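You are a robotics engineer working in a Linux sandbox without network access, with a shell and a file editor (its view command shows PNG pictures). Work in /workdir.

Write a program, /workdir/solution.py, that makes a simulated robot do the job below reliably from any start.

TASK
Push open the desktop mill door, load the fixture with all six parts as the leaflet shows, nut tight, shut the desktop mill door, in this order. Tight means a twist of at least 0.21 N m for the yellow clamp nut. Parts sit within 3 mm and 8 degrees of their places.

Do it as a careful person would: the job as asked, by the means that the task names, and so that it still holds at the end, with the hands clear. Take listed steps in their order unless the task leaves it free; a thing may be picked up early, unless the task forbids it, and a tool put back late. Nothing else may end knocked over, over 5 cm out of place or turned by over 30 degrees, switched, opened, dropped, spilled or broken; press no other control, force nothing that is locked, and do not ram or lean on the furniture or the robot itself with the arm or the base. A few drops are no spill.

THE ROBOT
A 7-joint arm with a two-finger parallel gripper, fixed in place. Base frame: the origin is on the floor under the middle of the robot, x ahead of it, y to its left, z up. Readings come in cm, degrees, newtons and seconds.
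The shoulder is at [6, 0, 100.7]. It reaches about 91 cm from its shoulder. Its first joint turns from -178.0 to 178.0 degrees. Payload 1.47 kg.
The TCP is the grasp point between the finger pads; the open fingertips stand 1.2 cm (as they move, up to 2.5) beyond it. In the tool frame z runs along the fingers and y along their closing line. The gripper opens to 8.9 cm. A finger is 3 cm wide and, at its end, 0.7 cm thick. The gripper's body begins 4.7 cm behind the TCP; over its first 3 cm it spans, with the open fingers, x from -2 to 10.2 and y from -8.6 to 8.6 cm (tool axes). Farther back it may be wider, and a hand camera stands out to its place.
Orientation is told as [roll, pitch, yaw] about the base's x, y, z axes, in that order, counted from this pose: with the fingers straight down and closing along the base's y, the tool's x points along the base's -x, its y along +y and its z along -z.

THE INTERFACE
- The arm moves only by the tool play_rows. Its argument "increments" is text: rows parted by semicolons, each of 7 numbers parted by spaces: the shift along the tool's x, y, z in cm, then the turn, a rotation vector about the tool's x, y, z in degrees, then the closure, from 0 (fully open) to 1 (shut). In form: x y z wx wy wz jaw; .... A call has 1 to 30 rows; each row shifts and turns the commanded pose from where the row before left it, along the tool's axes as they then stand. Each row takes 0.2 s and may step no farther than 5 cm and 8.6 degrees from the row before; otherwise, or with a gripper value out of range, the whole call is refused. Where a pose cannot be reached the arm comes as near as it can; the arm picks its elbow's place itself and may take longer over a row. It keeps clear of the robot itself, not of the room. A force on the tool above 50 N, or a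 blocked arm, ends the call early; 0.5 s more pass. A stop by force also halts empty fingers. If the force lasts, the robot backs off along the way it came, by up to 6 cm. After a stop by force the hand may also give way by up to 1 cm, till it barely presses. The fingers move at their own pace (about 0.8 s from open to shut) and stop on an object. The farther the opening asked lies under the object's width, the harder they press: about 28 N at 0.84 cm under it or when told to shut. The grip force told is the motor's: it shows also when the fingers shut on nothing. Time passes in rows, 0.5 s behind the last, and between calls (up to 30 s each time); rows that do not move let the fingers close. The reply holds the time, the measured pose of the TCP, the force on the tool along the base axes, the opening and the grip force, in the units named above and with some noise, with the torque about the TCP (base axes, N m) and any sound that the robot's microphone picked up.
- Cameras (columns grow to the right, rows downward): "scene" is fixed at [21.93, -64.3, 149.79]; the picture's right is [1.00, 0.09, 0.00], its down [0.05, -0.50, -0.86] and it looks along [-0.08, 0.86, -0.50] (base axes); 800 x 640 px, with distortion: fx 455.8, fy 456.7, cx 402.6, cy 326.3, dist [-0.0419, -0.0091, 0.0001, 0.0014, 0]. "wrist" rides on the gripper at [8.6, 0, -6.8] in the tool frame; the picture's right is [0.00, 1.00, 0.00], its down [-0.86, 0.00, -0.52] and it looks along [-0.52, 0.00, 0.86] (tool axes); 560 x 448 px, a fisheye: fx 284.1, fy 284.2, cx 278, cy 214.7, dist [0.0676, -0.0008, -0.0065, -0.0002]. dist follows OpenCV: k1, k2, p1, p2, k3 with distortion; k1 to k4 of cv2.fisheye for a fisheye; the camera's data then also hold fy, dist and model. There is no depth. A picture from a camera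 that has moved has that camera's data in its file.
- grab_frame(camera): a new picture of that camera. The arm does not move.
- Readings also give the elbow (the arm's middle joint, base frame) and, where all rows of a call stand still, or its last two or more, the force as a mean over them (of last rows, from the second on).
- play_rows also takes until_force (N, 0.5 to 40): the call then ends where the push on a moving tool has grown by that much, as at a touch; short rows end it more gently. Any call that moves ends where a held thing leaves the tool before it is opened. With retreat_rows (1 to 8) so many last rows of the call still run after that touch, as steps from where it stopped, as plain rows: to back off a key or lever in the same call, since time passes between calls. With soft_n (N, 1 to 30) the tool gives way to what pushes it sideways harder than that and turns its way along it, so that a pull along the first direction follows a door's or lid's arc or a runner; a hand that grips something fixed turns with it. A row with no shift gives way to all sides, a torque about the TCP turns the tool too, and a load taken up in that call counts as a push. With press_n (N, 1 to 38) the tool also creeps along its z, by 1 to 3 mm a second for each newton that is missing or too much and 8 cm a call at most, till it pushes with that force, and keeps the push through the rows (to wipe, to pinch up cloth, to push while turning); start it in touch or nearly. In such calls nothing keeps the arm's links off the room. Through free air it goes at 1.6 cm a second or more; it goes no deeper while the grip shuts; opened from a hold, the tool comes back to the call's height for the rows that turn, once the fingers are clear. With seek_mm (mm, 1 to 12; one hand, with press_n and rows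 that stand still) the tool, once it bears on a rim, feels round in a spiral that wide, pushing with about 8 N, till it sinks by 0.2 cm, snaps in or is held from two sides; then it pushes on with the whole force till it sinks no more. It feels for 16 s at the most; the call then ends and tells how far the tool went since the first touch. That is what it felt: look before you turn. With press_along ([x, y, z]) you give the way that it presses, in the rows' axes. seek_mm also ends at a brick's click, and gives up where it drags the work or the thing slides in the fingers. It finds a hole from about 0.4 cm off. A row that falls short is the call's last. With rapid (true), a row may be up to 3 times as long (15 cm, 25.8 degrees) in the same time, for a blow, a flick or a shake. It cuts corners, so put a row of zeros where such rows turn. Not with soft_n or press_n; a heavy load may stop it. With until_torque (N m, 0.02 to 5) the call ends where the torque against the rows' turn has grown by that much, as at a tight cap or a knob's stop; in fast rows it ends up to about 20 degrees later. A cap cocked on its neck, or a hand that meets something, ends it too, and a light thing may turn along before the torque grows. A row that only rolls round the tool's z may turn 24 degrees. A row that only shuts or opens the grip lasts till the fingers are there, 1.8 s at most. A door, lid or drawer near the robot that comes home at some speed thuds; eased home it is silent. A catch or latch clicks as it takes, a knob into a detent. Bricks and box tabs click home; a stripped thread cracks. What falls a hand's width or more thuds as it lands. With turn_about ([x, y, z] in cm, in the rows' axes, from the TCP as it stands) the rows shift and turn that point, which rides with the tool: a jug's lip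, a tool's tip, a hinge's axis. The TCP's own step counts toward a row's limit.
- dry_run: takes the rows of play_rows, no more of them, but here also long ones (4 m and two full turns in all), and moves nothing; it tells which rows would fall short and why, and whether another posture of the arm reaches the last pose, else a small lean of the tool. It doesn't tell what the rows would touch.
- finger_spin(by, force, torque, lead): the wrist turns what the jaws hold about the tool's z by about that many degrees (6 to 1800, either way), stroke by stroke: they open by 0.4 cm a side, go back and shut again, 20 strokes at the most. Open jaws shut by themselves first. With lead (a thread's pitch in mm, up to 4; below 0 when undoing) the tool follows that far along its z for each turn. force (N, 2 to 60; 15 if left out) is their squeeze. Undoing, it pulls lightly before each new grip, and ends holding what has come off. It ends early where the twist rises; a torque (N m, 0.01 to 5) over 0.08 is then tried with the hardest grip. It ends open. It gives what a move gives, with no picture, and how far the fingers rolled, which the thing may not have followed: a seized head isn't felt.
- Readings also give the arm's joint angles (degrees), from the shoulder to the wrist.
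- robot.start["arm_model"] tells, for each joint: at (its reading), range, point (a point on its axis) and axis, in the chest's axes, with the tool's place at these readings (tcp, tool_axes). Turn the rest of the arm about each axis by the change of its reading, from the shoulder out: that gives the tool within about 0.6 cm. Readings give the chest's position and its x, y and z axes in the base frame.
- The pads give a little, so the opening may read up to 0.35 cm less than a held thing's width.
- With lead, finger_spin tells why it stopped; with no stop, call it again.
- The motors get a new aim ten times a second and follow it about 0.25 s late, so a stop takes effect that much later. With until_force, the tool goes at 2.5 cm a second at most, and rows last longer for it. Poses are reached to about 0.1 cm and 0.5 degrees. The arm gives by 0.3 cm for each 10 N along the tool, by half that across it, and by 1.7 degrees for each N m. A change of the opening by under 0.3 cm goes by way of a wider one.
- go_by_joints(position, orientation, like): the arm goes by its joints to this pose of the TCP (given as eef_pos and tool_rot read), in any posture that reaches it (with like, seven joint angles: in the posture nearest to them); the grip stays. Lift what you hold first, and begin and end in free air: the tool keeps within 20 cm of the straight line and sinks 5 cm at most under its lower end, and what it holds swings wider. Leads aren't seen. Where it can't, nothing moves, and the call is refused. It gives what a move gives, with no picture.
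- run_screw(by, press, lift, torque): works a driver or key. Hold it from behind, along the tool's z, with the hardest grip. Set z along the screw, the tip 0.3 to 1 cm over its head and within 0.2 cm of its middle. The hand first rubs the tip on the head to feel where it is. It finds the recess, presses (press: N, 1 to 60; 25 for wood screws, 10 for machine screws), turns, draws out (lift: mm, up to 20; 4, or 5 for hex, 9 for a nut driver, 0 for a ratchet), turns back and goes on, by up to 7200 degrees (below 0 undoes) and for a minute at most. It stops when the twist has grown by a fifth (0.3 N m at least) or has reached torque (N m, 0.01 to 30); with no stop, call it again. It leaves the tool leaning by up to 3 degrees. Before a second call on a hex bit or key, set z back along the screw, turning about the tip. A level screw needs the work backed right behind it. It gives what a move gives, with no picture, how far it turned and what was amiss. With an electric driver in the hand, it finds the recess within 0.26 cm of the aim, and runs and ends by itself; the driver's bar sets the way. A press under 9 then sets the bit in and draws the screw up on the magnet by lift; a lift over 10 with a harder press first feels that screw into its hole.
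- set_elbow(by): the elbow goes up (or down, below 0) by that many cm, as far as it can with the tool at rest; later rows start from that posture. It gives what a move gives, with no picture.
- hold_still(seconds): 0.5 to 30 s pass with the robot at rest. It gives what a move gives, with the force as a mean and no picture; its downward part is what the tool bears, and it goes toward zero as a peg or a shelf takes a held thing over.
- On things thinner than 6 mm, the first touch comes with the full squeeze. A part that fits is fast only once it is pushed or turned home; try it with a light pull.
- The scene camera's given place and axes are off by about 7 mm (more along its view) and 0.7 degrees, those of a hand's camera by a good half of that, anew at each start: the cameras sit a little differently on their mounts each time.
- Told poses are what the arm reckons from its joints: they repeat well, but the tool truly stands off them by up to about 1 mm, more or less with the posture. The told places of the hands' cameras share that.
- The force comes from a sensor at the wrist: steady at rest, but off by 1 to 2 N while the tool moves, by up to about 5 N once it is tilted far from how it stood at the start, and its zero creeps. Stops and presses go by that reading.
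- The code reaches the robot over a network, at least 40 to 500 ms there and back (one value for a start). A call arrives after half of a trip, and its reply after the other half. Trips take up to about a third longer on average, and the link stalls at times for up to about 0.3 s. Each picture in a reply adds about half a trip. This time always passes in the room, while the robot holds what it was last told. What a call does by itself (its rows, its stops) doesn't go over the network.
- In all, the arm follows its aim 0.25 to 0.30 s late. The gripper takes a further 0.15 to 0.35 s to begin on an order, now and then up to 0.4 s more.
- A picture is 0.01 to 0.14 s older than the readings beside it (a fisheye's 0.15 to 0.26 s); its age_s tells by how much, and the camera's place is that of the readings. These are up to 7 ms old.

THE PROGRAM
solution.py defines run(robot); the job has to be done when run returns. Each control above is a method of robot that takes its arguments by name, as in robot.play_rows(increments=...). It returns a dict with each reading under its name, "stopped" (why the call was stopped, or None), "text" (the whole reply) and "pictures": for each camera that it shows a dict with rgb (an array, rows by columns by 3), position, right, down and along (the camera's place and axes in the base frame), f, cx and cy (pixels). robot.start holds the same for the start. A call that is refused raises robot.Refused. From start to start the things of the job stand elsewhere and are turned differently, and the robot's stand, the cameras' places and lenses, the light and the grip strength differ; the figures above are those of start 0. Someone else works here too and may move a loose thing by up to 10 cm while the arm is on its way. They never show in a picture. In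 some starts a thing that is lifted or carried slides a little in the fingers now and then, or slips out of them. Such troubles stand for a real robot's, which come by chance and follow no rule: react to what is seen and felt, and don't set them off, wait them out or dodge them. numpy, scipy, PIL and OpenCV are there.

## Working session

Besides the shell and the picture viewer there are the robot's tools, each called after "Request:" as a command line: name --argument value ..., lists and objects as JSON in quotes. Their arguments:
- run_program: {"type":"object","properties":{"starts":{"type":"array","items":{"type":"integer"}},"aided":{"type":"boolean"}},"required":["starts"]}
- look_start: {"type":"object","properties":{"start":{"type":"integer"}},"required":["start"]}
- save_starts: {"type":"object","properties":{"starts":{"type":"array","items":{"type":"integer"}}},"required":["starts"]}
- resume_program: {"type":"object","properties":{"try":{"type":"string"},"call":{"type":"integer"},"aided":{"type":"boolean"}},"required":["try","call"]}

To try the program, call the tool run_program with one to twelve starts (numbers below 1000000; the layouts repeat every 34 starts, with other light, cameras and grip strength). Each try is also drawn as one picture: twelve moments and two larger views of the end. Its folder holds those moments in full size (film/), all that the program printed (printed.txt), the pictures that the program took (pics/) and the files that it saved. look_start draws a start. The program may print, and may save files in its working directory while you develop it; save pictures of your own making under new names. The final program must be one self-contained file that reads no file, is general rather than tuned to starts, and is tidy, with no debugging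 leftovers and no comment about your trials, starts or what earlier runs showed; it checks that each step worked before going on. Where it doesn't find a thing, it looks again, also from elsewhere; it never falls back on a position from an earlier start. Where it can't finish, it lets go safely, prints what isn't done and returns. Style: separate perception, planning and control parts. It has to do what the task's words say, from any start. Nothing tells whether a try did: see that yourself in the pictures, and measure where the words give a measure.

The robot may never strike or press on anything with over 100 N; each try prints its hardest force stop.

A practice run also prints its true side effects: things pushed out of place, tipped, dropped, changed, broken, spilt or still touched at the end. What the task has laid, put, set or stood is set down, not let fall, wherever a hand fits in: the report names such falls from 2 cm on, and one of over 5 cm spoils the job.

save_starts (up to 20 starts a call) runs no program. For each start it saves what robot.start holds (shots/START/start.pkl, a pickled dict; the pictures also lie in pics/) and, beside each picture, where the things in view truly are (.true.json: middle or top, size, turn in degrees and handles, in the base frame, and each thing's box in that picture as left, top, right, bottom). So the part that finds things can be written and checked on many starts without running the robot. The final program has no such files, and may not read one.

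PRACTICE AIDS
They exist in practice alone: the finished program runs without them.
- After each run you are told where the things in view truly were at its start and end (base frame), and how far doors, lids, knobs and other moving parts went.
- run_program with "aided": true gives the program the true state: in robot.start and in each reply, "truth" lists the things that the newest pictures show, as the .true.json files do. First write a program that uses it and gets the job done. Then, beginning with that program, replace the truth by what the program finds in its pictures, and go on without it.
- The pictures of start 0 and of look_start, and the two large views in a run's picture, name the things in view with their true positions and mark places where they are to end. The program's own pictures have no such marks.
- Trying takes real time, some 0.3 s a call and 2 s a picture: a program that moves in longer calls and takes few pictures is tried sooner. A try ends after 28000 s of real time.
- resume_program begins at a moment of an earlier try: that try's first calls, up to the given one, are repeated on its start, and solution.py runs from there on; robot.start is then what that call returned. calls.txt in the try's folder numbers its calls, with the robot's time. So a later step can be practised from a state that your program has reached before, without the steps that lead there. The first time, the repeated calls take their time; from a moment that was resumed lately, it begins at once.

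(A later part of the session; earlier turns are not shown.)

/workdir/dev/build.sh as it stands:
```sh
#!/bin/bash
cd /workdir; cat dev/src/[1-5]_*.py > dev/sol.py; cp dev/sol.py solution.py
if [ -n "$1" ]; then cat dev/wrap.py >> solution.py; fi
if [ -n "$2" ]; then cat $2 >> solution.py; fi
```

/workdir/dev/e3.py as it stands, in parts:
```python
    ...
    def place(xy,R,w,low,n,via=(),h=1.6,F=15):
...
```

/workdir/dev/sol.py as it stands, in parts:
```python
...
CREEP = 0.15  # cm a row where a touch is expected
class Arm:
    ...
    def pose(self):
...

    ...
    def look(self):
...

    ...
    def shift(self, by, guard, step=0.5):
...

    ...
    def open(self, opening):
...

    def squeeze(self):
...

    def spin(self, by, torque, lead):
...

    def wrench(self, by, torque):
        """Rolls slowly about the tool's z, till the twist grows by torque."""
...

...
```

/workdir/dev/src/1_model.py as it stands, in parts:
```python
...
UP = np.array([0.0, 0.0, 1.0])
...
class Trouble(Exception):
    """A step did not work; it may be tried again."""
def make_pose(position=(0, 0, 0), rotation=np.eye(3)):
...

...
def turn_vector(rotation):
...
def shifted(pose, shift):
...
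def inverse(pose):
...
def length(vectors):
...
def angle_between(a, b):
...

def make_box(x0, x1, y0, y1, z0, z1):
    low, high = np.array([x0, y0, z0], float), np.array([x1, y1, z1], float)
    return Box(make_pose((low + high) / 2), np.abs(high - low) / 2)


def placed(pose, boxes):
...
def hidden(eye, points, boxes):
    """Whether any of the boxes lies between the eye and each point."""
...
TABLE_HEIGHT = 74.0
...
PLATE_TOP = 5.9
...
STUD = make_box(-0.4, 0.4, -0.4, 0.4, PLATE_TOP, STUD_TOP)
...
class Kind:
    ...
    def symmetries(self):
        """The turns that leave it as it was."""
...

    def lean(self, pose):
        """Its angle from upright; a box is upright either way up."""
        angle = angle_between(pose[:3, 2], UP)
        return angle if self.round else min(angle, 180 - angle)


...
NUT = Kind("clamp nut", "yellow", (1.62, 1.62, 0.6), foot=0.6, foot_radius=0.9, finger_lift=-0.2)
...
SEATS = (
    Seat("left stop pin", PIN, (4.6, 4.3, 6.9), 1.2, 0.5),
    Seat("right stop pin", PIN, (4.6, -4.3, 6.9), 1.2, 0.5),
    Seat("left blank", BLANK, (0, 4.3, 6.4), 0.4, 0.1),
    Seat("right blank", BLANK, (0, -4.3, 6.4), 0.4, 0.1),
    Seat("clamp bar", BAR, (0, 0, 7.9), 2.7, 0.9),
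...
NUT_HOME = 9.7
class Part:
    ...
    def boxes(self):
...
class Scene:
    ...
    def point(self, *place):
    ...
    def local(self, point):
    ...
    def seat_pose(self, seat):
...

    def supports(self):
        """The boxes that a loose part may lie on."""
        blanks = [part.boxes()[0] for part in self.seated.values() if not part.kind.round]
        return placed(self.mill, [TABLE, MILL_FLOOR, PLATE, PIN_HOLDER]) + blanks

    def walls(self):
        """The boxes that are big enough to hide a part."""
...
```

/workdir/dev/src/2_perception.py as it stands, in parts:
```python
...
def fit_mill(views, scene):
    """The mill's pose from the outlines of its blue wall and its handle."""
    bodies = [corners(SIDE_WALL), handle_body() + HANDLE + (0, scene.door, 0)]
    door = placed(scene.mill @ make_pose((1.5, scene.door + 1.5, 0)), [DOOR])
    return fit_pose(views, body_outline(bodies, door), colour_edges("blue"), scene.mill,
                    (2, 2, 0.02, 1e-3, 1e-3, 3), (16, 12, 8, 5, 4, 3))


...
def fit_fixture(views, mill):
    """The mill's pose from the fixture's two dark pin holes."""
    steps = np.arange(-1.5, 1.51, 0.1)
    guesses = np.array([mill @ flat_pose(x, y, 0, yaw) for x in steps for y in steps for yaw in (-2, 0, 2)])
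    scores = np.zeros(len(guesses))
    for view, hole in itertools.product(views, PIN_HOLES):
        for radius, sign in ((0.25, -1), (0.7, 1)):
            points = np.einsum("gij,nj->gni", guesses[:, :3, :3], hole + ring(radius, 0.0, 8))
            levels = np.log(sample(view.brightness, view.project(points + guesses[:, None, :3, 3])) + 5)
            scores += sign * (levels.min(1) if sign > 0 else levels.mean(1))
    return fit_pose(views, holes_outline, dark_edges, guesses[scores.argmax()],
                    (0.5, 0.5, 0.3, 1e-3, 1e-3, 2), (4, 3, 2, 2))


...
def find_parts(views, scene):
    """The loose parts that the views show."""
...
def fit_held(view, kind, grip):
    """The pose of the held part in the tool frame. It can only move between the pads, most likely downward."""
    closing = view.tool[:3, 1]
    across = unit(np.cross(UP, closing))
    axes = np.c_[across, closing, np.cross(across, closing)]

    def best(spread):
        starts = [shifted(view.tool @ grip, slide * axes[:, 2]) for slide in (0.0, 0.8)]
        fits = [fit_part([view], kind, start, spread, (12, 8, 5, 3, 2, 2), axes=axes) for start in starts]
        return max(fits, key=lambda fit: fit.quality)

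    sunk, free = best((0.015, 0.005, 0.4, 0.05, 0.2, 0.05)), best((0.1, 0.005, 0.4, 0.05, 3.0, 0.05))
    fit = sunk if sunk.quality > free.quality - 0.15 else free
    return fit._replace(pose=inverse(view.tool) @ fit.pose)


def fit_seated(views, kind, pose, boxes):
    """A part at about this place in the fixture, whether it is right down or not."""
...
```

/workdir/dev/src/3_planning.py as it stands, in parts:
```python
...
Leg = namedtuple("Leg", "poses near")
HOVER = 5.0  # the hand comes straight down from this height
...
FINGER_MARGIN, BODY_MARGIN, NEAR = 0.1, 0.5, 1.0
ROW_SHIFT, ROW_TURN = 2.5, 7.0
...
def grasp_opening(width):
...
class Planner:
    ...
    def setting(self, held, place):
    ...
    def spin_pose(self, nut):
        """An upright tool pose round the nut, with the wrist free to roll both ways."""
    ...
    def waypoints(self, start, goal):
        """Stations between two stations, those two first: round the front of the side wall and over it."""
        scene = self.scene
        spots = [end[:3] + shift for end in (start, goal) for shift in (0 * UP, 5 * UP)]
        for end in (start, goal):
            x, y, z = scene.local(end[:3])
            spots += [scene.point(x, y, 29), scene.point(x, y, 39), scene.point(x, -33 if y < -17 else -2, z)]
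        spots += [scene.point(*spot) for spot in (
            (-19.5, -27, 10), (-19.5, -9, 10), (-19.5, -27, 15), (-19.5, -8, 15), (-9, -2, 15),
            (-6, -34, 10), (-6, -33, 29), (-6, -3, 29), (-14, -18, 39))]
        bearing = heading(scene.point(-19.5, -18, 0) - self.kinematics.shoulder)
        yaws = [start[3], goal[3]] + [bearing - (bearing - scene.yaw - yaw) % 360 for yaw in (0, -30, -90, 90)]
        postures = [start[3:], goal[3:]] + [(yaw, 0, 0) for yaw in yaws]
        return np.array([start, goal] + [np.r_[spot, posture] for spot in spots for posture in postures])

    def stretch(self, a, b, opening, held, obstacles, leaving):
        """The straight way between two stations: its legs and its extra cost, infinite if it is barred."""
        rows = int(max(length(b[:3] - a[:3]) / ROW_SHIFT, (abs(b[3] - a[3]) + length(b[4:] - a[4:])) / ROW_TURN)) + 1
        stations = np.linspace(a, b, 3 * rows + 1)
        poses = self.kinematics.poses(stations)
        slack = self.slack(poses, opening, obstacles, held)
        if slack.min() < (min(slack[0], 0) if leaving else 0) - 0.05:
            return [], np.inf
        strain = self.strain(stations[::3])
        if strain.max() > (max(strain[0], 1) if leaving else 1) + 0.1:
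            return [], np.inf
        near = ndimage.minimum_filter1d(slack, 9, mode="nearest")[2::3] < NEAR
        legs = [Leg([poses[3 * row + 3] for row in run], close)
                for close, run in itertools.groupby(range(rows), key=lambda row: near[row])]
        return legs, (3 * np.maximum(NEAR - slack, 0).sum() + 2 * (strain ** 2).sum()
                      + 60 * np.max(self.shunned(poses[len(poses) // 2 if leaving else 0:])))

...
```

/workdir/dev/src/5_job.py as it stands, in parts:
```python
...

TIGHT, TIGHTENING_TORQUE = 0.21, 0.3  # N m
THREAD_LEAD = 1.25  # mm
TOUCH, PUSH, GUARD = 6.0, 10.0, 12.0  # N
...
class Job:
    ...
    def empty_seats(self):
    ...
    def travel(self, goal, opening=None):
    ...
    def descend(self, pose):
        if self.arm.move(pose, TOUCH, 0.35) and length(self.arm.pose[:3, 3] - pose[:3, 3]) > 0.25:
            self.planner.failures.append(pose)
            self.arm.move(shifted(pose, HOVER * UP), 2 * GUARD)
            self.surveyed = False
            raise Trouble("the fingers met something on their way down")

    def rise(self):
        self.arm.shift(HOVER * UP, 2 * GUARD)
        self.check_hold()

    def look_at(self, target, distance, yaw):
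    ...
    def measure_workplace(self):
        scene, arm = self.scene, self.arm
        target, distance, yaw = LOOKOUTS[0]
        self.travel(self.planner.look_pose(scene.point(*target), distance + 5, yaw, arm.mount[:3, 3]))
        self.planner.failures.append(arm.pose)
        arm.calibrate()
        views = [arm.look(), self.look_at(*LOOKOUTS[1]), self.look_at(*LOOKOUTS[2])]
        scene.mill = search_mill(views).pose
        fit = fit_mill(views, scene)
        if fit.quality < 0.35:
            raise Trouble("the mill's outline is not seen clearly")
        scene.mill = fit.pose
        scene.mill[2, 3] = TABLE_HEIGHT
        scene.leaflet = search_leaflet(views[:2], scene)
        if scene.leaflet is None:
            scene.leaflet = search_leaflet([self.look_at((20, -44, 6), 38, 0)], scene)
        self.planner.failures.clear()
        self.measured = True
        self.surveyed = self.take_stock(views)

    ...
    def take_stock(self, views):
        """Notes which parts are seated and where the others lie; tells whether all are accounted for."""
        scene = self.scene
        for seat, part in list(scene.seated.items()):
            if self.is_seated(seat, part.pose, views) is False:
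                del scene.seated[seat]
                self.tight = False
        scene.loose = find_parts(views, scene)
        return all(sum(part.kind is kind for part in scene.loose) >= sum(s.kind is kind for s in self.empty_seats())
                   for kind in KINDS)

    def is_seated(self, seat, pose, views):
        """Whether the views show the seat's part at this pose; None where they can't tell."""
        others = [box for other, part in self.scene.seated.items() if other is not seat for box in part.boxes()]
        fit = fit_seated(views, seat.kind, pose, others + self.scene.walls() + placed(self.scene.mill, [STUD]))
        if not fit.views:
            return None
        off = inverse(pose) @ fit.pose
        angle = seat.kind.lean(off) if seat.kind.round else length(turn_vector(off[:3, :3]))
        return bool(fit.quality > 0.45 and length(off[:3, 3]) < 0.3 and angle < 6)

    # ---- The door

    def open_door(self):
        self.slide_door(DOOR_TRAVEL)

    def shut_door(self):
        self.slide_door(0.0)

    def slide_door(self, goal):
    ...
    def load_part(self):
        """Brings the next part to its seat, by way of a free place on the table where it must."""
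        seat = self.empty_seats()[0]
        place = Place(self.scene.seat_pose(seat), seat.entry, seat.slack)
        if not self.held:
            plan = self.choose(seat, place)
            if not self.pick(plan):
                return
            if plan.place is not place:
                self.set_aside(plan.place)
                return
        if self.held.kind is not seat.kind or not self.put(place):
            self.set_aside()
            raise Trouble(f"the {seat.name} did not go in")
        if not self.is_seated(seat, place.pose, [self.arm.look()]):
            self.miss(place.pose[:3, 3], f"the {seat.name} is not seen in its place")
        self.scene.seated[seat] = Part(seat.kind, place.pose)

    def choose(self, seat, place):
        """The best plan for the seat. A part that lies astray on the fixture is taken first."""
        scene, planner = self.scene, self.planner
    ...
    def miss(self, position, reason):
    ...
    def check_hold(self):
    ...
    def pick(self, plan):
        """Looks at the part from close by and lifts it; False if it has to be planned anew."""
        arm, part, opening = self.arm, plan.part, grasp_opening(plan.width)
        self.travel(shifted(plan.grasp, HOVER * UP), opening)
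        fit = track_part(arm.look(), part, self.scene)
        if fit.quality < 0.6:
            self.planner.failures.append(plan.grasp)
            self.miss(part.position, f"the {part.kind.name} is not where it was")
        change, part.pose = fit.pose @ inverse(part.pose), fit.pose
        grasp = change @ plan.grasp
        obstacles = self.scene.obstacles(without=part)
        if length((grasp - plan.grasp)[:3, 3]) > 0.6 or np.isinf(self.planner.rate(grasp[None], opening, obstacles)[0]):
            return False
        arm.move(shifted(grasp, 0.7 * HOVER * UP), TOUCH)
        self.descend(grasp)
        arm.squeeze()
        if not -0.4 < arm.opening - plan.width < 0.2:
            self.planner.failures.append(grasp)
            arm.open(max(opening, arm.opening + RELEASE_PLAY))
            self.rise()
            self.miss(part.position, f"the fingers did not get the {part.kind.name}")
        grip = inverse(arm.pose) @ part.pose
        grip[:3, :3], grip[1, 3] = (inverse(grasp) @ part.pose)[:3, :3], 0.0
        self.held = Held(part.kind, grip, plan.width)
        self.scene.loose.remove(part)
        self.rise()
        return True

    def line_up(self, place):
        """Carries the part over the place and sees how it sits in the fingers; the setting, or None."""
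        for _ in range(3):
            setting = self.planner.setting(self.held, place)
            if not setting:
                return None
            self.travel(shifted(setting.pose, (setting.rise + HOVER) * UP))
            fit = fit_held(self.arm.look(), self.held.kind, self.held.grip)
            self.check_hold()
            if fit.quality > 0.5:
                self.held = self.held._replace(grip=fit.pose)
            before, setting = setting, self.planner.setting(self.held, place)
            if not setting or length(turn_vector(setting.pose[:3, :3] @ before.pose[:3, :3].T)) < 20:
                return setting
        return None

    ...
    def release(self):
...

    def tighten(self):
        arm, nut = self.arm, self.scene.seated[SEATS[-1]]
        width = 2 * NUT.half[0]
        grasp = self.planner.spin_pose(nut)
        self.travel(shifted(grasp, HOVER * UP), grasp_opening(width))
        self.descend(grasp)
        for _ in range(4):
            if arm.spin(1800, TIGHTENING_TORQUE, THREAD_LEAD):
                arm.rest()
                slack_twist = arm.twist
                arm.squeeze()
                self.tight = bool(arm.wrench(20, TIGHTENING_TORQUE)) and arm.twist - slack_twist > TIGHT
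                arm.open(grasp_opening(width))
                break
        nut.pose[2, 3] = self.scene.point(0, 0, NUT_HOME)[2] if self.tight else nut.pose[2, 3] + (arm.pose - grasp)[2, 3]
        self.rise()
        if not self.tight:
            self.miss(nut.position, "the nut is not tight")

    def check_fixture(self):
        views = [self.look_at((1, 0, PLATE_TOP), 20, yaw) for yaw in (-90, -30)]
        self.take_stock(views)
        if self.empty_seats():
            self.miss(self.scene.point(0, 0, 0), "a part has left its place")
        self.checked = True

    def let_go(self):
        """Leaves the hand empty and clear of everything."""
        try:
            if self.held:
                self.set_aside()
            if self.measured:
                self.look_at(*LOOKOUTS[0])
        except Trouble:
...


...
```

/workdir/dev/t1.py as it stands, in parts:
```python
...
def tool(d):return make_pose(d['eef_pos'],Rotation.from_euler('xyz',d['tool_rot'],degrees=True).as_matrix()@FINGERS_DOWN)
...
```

View /workdir/dev/a.png

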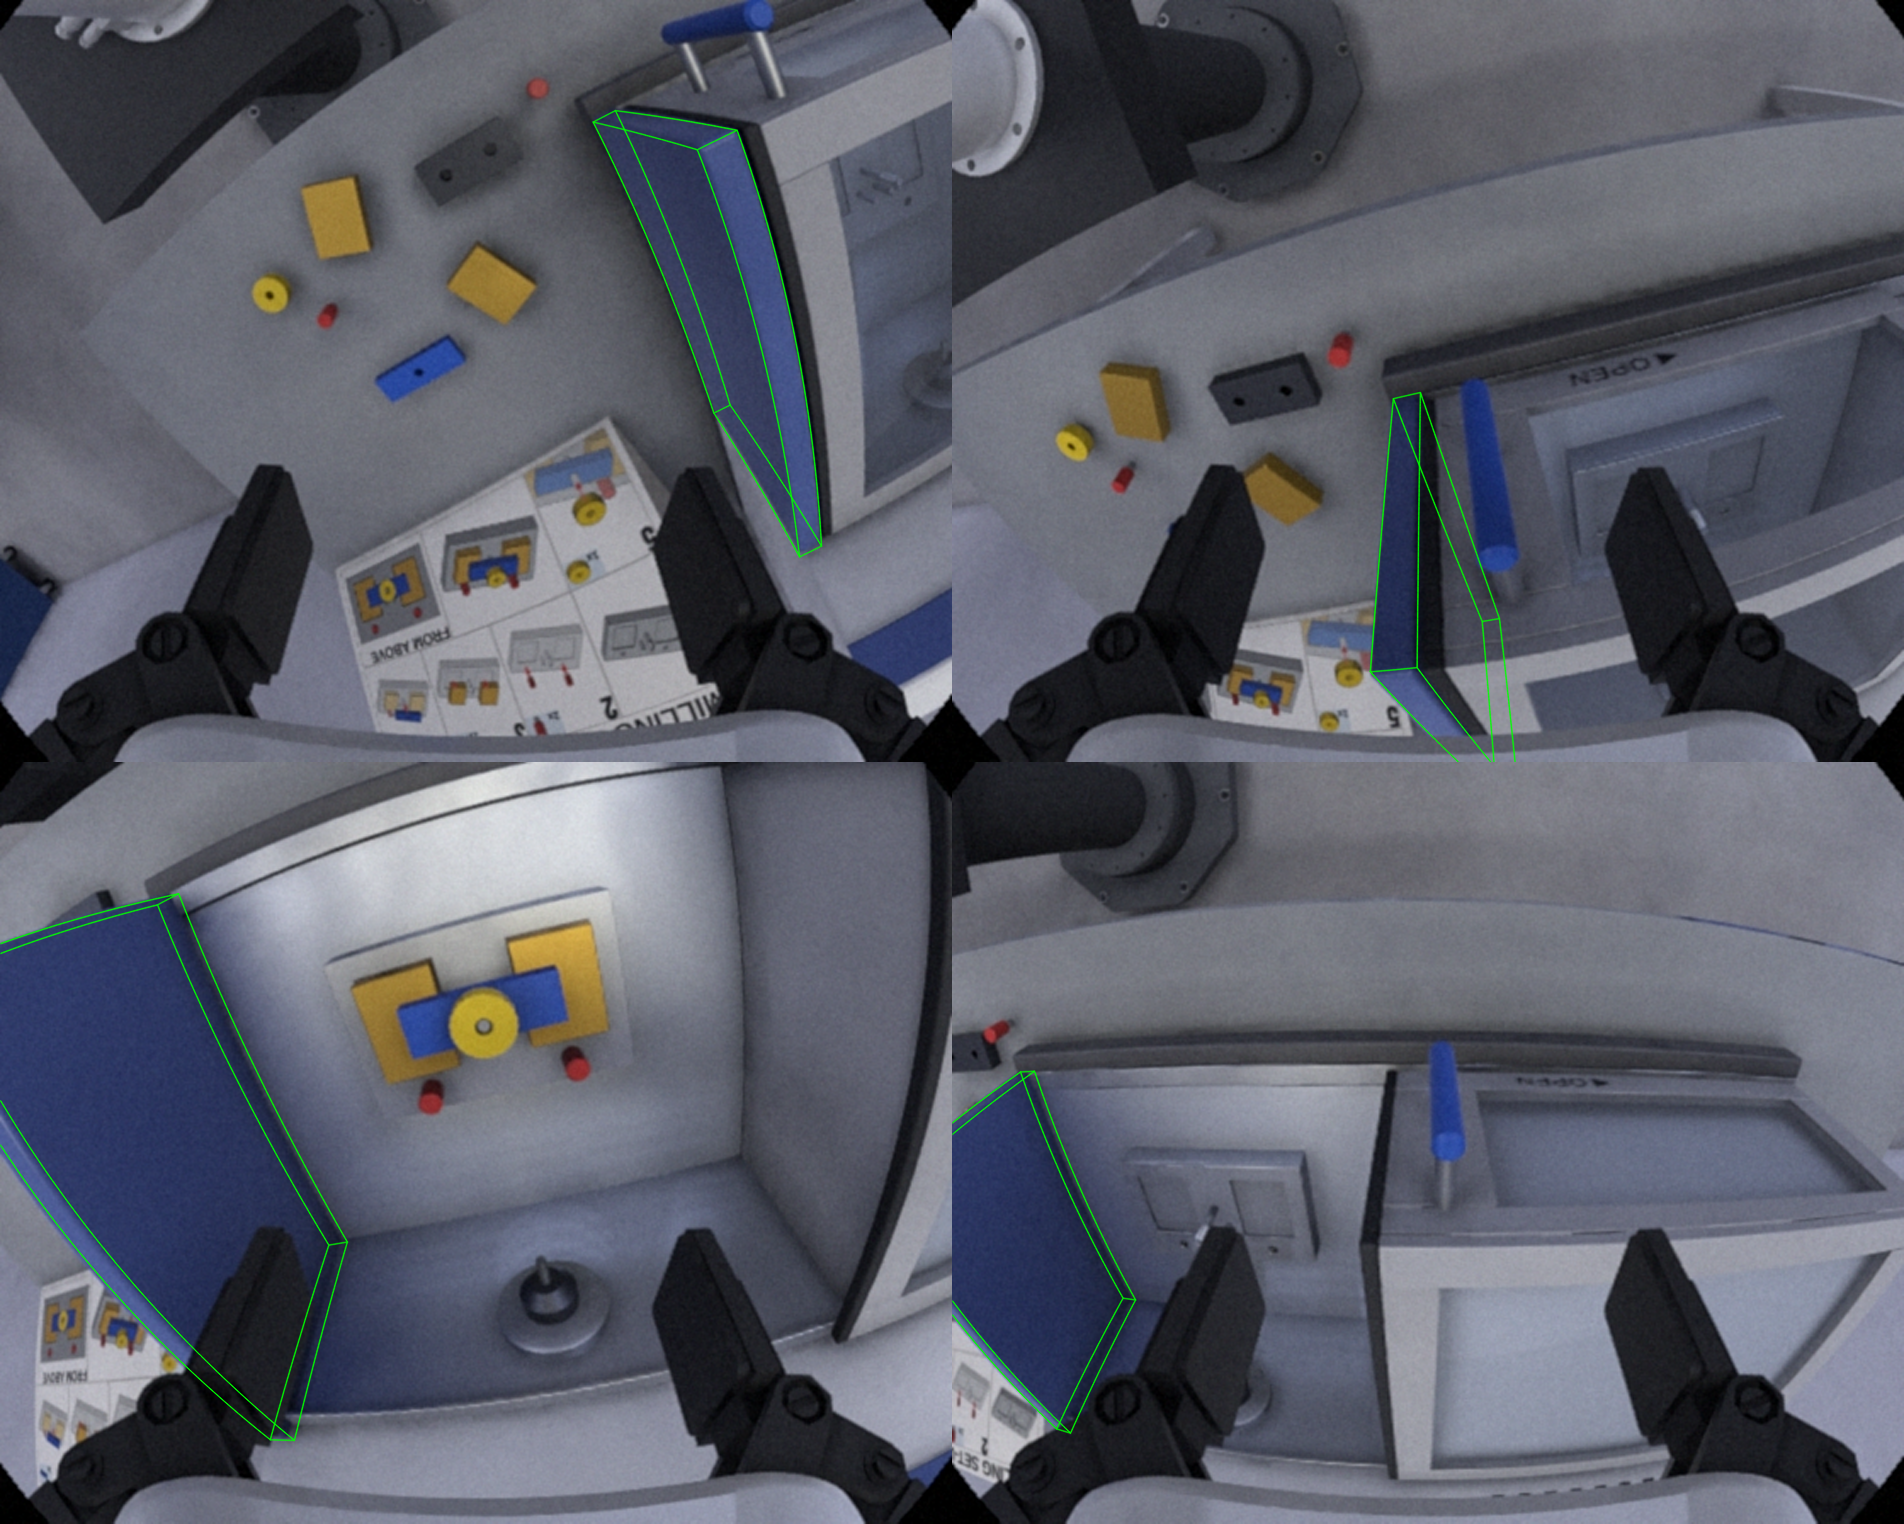

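```bash
cd /workdir && python - <<'EOF'
def edit(p,*pairs):
    p='/workdir/dev/src/'+p;s=open(p).read()
    for a,b in pairs:
        assert s.count(a)==1,(s.count(a),a)
        s=s.replace(a,b)
    open(p,'w').write(s)
open('/workdir/dev/ed.py','w').write('''def edit(p,*pairs):
    p='/workdir/dev/src/'+p;s=open(p).read()
    for a,b in pairs:
        assert s.count(a)==1,(s.count(a),a)
        s=s.replace(a,b)
    open(p,'w').write(s)
def between(p,a,b,new):
    p='/workdir/dev/src/'+p;s=open(p).read()
    assert s.count(a)==1,(s.count(a),a)
    i=s.index(a);j=s.index(b,i+1) if b else len(s)
    open(p,'w').write(s[:i]+new+s[j:])
''')
import sys;sys.path.insert(0,'/workdir/dev')
from ed import *
between('3_planning.py','    def stretch(',None,'''    def stretch(self, a, b, spare_room, leaving):
        """The straight way between two stations: its legs and its extra cost, infinite if it is barred."""
        rows = int(max(length(b[:3] - a[:3]) / ROW_SHIFT, (abs(b[3] - a[3]) + length(b[4:] - a[4:])) / ROW_TURN)) + 1
        stations = np.linspace(a, b, 3 * rows + 1)
        poses = self.kinematics.poses(stations)
        slack, spare = spare_room(poses)
        if spare.min() < (min(spare[0], 0) if leaving else 0) - 0.05:
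            return [], np.inf
        strain = self.strain(stations[::3])
        if strain.max() > (max(strain[0], 1) if leaving else 1) + 0.1:
            return [], np.inf
        near = ndimage.minimum_filter1d(slack, 7, mode="nearest")[2::3] < NEAR
        legs = [Leg([poses[3 * row + 3] for row in run], close)
                for close, run in itertools.groupby(range(rows), key=lambda row: near[row])]
        shunned = np.max(self.shunned(poses[len(poses) // 2 if leaving else 0:]))
        return legs, 2 * near.sum() + 2 * (strain ** 2).sum() + 60 * shunned

    def search_route(self, start, goal, opening, held, room):
        """The cheapest way through the waypoints, or None. Away from its ends it keeps this much room."""
        obstacles = self.scene.obstacles()

        def spare_room(poses):
            slack = self.slack(poses, opening, obstacles, held)
            away = np.minimum(length(poses[:, :3, 3] - start[:3]), length(poses[:, :3, 3] - goal[:3]))
            return slack, slack - room * np.clip(away / 10 - 0.2, 0, 1)

        nodes = self.waypoints(start, goal)
        free = (spare_room(self.kinematics.poses(nodes))[1] > 0) & (self.strain(nodes) < 1.1)
        nodes = np.vstack([start, goal, nodes[free]])
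        steps = nodes[:, None] - nodes
        heights = np.maximum((nodes[:, None, 2] + nodes[:, 2]) / 2 - TABLE_HEIGHT - 12, 0)
        costs = length(steps[..., :3]) * (1 + heights / 8 * bool(held)) + 0.1 * length(steps[..., 3:]) + 4
        costs[np.array([hidden(node[:3], nodes[:, :3], self.scene.walls()) for node in nodes])] = np.inf
        legs, untried = {}, np.ones(costs.shape, bool)
        while len(legs) < 1200:
            doubt = 1 + untried * (0.2 + len(legs) / 300)
            totals, before = dijkstra(costs * doubt, indices=0, return_predecessors=True)
            if np.isinf(totals[1]):
                break
            path = [1]
            while path[0] != 0:
                path.insert(0, before[path[0]])
            edges = list(zip(path, path[1:]))
            if not any(untried[edge] for edge in edges):
                return [leg for edge in edges for leg in legs[edge]]
            for a, b in (edge for edge in edges if untried[edge]):
                legs[a, b], extra = self.stretch(nodes[a], nodes[b], spare_room, leaving=a == 0)
                costs[a, b], untried[a, b] = costs[a, b] + extra, False
        return None

    def route(self, start, roll, goal, opening, held=None):
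        """The legs of a free way for the tool. A held part is kept low where there is room for that."""
        start, goal = self.kinematics.stations(start, roll), self.kinematics.stations(goal)
        for room in (NEAR, 0.3):
            legs = self.search_route(start, goal, opening, held, room)
            if legs:
                return legs
        raise Trouble("no free way for the hand")


''')
edit('3_planning.py',("Stations between two stations, those two first: round","Stations between two stations: round"),
 ("return np.array([start, goal] + [np.r_[spot, posture]","return np.array([np.r_[spot, posture]"),
 ("(-19.5, -27, 10), (-19.5, -9, 10), (-19.5, -27, 15), (-19.5, -8, 15), (-9, -2, 15),","(-20, -27, 10), (-20, -9, 10), (-20, -27, 15), (-20, -8, 15), (-9, -2, 15),"),
 ("scene.point(-19.5, -18, 0)","scene.point(-20, -18, 0)"))
edit('2_perception.py',("(0.5, 0.5, 0.3, 1e-3, 1e-3, 2)","(0.5, 0.5, 0.004, 1e-3, 1e-3, 2)"),
 ("(2, 2, 0.02, 1e-3, 1e-3, 3)","(2, 2, 1e-3, 1e-3, 1e-3, 3)"),
 ("""    fit = sunk if sunk.quality > free.quality - 0.15 else free
    return fit._replace(pose=inverse(view.tool) @ fit.pose)""","""    fit = sunk if sunk.quality > free.quality - (0.35 if kind.round else 0.1) else free
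    return fit._replace(pose=inverse(view.tool) @ fit.pose)"""))
edit('1_model.py',('''def make_box(''','''def pose_gap(a, b):
    """The distance and the angle between two poses."""
    return length(a[:3, 3] - b[:3, 3]), length(turn_vector(a[:3, :3].T @ b[:3, :3]))


def make_box('''),
('''    def lean(self, pose):''','''    def misturn(self, pose, wanted):
        """Its angle from the wanted pose, its symmetries aside."""
        return min(pose_gap(pose, wanted @ same)[1] for same in self.symmetries()) if not self.round else (
            angle_between(pose[:3, 2], wanted[:3, 2]))

    def lean(self, pose):'''),
('''    def supports(self):''','''    def sits_in(self, seat, pose):
        """Whether a part at this pose is in the seat; the nut may be anywhere along its thread."""
        wanted = self.seat_pose(seat)
        if seat.kind is NUT:
            wanted[2, 3] = np.clip(pose[2, 3], TABLE_HEIGHT + NUT_HOME, wanted[2, 3])
        return pose_gap(pose, wanted)[0] < 0.3 and seat.kind.misturn(pose, wanted) < 6

    def supports(self):'''))
edit('5_job.py',("        scene.mill[2, 3] = TABLE_HEIGHT\n",""),
('''            if fit.quality > 0.5:
''','''            shift, angle = pose_gap(fit.pose, self.held.grip)
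            if fit.quality > 0.5 and (shift > 0.18 or angle > 2):
'''),
("length(turn_vector(setting.pose[:3, :3] @ before.pose[:3, :3].T)) < 20","pose_gap(setting.pose, before.pose)[1] < 20"),
("length((grasp - plan.grasp)[:3, 3]) > 0.6","pose_gap(grasp, plan.grasp)[0] > 0.6"),
("length(self.arm.pose[:3, 3] - pose[:3, 3]) > 0.25","pose_gap(self.arm.pose, pose)[0] > 0.25"),
('''        if not self.is_seated(seat, place.pose, [self.arm.look()]):
            self.miss(place.pose[:3, 3], f"the {seat.name} is not seen in its place")
        self.scene.seated[seat] = Part(seat.kind, place.pose)
''','''        self.scene.seated[seat] = Part(seat.kind, place.pose)
        if not self.check_seat(seat, [self.arm.look()]):
            self.miss(place.pose[:3, 3], f"the {seat.name} is not seen in its place")
'''),
('''        for seat, part in list(scene.seated.items()):
            if self.is_seated(seat, part.pose, views) is False:
                del scene.seated[seat]
                self.tight = False
        scene.loose = find_parts(views, scene)
''','''        for seat in list(scene.seated):
            self.check_seat(seat, views)
        scene.loose = find_parts(views, scene)
        for seat, part in itertools.product(self.empty_seats(), scene.loose):
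            if part.kind is seat.kind and scene.sits_in(seat, part.pose):
                scene.loose.remove(part)
                scene.seated[seat] = part
'''),
('''        self.arm.shift(HOVER * UP, 2 * GUARD)
        self.check_hold()
''','''        stopped = self.arm.shift(HOVER * UP, 2 * GUARD)
        self.check_hold()
        if stopped and self.held:
            self.planner.failures.append(self.arm.pose)
            self.arm.shift(-HOVER * UP, TOUCH, CREEP)
            self.release()
            self.miss(self.arm.pose[:3, 3], "the part could not be lifted")
'''))
between('5_job.py','    def is_seated(','    # ---- The door','''    def check_seat(self, seat, views):
        """Whether the seat's part is in place, as far as the views show it; if not, the seat counts as empty."""
        scene, part = self.scene, self.scene.seated[seat]
        others = [box for other in scene.seated.values() if other is not part for box in other.boxes()]
        fit = fit_seated(views, seat.kind, part.pose, others + scene.walls() + placed(scene.mill, [STUD]))
        if fit.views and (fit.quality < 0.45 or not scene.sits_in(seat, fit.pose)):
            del scene.seated[seat]
        elif seat.kind is NUT:
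            part.pose = fit.pose
        return seat in scene.seated

''')
between('5_job.py','    def tighten(','    def let_go(','''    def tighten(self):
        """Runs the nut down till the twist rises, then feels with a slow turn that it bears the twist asked."""
        arm, nut = self.arm, self.scene.seated[SEATS[-1]]
        grasp, opening = self.planner.spin_pose(nut), grasp_opening(2 * NUT.half[0])
        self.travel(shifted(grasp, HOVER * UP), opening)
        self.descend(grasp)
        if any(arm.spin(1800, TIGHTENING_TORQUE, THREAD_LEAD) for _ in range(4)):
            arm.squeeze()
            self.tight = "torque" in (arm.wrench(6, PROOF_TORQUE) or "")
            arm.open(opening)
        nut.pose = self.scene.mill @ make_pose(UP * NUT_HOME)
        self.rise()
        if not self.tight:
            self.miss(nut.position, "the nut is not tight")

    def check_fixture(self):
        self.take_stock([self.look_at((1, 0, PLATE_TOP), 20, yaw) for yaw in (-100, -30)])
        nut = self.scene.seated.get(SEATS[-1])
        if self.empty_seats() or self.scene.local(nut.position)[2] > NUT_HOME + 0.3:
            self.tight = False
            self.miss(self.scene.point(0, 0, 0), "the fixture is not as the leaflet shows")
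        self.checked = True

''')
edit('5_job.py',("TIGHT, TIGHTENING_TORQUE = 0.21, 0.3  # N m","TIGHTENING_TORQUE, PROOF_TORQUE = 0.3, 0.25  # N m; tight is 0.21"))
EOF
dev/build.sh w && python -c "import solution" && cd dev && OMP_NUM_THREADS=1 python t6.py 0 8 28 | cut -c1-190; cat > show.sh <<'EOF'
#!/bin/bash
# show.sh run [pattern]
sed 's/stopped in row [0-9]*: the force on the tool changed.*/FORCE/; s/ j \[[-0-9, ]*\] / /; s/stopped in row 8: it sank.*/SANK/; s/the tool went since the first touch/went/' /workdir/runs/$1*/printed.txt | grep -E "${2:-.}" | cut -c1-${3:-200}
EOF
chmod +x show.sh
```

```text
== 0 [ 19.4 -47.1   0. ]
 look yaw 0 lean 0 [1 legs 7 rows near 0 top 31]0.0s look yaw -30 lean 0 [1 legs 5 rows near 0 top 27]0.0s
 door yaw -180 lean 12 [2 legs 24 rows near 5 top 27]0.0s fix yaw 0 lean 0 [4 legs 31 rows near 2 top 29]0.2s fix yaw -30 lean 0 [1 legs 5 rows near 0 top 14]0.0s
 left stop p  [  0. -22.] c5.6 0.3s yaw -91 lean 10 [-0.4  1.9] [4 legs 22 rows near 3 top 29]0.2s -> yaw -15 lean 10 0.0 [9 legs 39 rows near 9 top 15]0.3s
 right stop   [ -6. -22.] c6.2 0.2s yaw 108 lean 20 [-0.1  2.2] [4 legs 61 rows near 0 top 29]0.1s -> yaw -15 lean 20 0.0 [4 legs 63 rows near 0 top 14]0.2s
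 left blank   [ -2. -28.] c2.5 0.2s yaw -4 lean 0 [-0.5  2.1] [3 legs 27 rows near 0 top 29]0.3s -> yaw -0 lean 0 0.0 [5 legs 27 rows near 3 top 15]0.2s
 right blank RELAY [ 10. -23.] c3.9 0.2s yaw 99 lean 10 [-0.5  2.2] [7 legs 62 rows near 5 top 29]0.3s -> yaw -90 lean 10 0.0 [2 legs 28 rows near 1 top 8]0.0s
 right blank  [  7. -48.] c3.3 0.1s yaw -180 lean 0 [-0.5  2.1] [1 legs 15 rows near 0 top 8]0.0s -> yaw 0 lean 0 0.0 [5 legs 54 rows near 0 top 13]0.3s
 clamp bar    [ 10. -35.] c5.4 0.1s yaw -93 lean 0 [0.  2.2] [4 legs 37 rows near 0 top 29]0.3s -> yaw -90 lean 0 0.6000000000000001 [5 legs 45 rows near 0 top 15]0.6s
 clamp nut    [-11. -39.] c1.8 0.3s yaw -20 lean 0 [-0.   1.6] [4 legs 26 rows near 0 top 15]0.3s -> yaw -15 lean 0 0.0 [4 legs 25 rows near 0 top 17]0.2s
 shut yaw 0 lean 12 [3 legs 18 rows near 0 top 29]0.2s total 6s
== 8 [ 15.9 -39.4   0. ]
 look yaw -15 lean 0 [1 legs 16 rows near 0 top 34]0.0s look yaw -30 lean 0 [1 legs 5 rows near 0 top 27]0.0s
 door yaw -2 lean 19 [2 legs 13 rows near 3 top 27]0.0s fix yaw 0 lean 15 [3 legs 18 rows near 0 top 29]0.2s fix yaw -60 lean 15 [1 legs 9 rows near 0 top 14]0.0s
 left stop p  [ -7. -31.] c3.6 0.9s yaw -28 lean 10 [0.1 2. ] [3 legs 26 rows near 0 top 13]0.4s -> yaw -120 lean 10 0.0 [5 legs 33 rows near 3 top 15]0.3s
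 right stop   [-10. -47.] c1.9 0.3s yaw -47 lean 0 [0.  1.7] [4 legs 32 rows near 0 top 15]0.2s -> yaw -15 lean 0 0.0 [3 legs 28 rows near 0 top 14]0.1s
 left blank   [  2. -36.] c3.1 0.2s yaw -65 lean 0 [-0.5  2.1] [4 legs 33 rows near 0 top 15]0.4s -> yaw 0 lean 0 0.0 [5 legs 29 rows near 3 top 15]0.3s
 right blank  [-17.  -8.] c3.9 0.1s yaw -56 lean 0 [-2.2  2.1] [2 legs 9 rows near 2 top 13]0.0s -> yaw 0 lean 0 0.0 [1 legs 9 rows near 0 top 13]0.0s
 clamp bar    [ -3. -22.] c10.7 0.1s yaw 117 lean 20 [-0.4  1.8] [5 legs 56 rows near 4 top 29]0.2s -> yaw 0 lean 20 0.0 [5 legs 65 rows near 2 top 14]0.3s
 clamp nut    [-16. -44.] c1.2 0.3s yaw -37 lean 0 [0.  1.6] [4 legs 27 rows near 0 top 15]0.3s -> yaw -15 lean 0 0.0 [4 legs 25 rows near 0 top 17]0.3s
 shut yaw -15 lean 12 [2 legs 15 rows near 0 top 29]0.2s total 6s
== 28 [ 19.98 -45.     0.  ]
 look yaw 30 lean 0 [1 legs 41 rows near 0 top 40]0.0s look yaw -45 lean 0 [1 legs 41 rows near 0 top 27]0.0s
 door yaw -180 lean 0 [2 legs 20 rows near 3 top 27]0.0s fix yaw -15 lean 0 [4 legs 43 rows near 0 top 29]0.3s fix yaw -30 lean 0 [1 legs 3 rows near 0 top 14]0.0s
 left stop p  [-18. -23.] c1.8 0.5s yaw -26 lean 0 [0.  1.7] [5 legs 18 rows near 7 top 14]0.1s -> yaw -15 lean 0 0.0 [6 legs 19 rows near 6 top 15]0.3s
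 right stop   [  4. -28.] c2.2 0.3s yaw -43 lean 0 [0.5 1.7] [4 legs 26 rows near 2 top 29]0.2s -> yaw -15 lean 0 0.0 [5 legs 31 rows near 1 top 14]0.1s
 left blank   [  1. -39.] c3.1 0.3s yaw -103 lean 0 [-0.5  2.1] [6 legs 39 rows near 3 top 13]0.5s -> yaw 0 lean 0 0.0 [5 legs 30 rows near 3 top 15]0.2s
 right blank  [  0. -50.] c3.9 0.1s yaw -164 lean 0 [0.5 2.1] [5 legs 41 rows near 0 top 15]0.2s -> yaw -180 lean 0 0.0 [3 legs 35 rows near 0 top 13]0.5s
 clamp bar    [  4. -22.] c9.8 0.1s yaw 114 lean 20 [0.1 1.7] [4 legs 28 rows near 4 top 29]0.1s -> yaw 0 lean 20 0.0 [6 legs 59 rows near 1 top 14]0.3s
 clamp nut    [ -6. -34.] c1.3 0.3s yaw -51 lean 0 [-0.   1.6] [3 legs 24 rows near 0 top 14]0.2s -> yaw -15 lean 0 0.0 [3 legs 25 rows near 0 top 17]0.2s
 shut yaw -180 lean 0 [4 legs 27 rows near 2 top 29]0.3s total 6s
```

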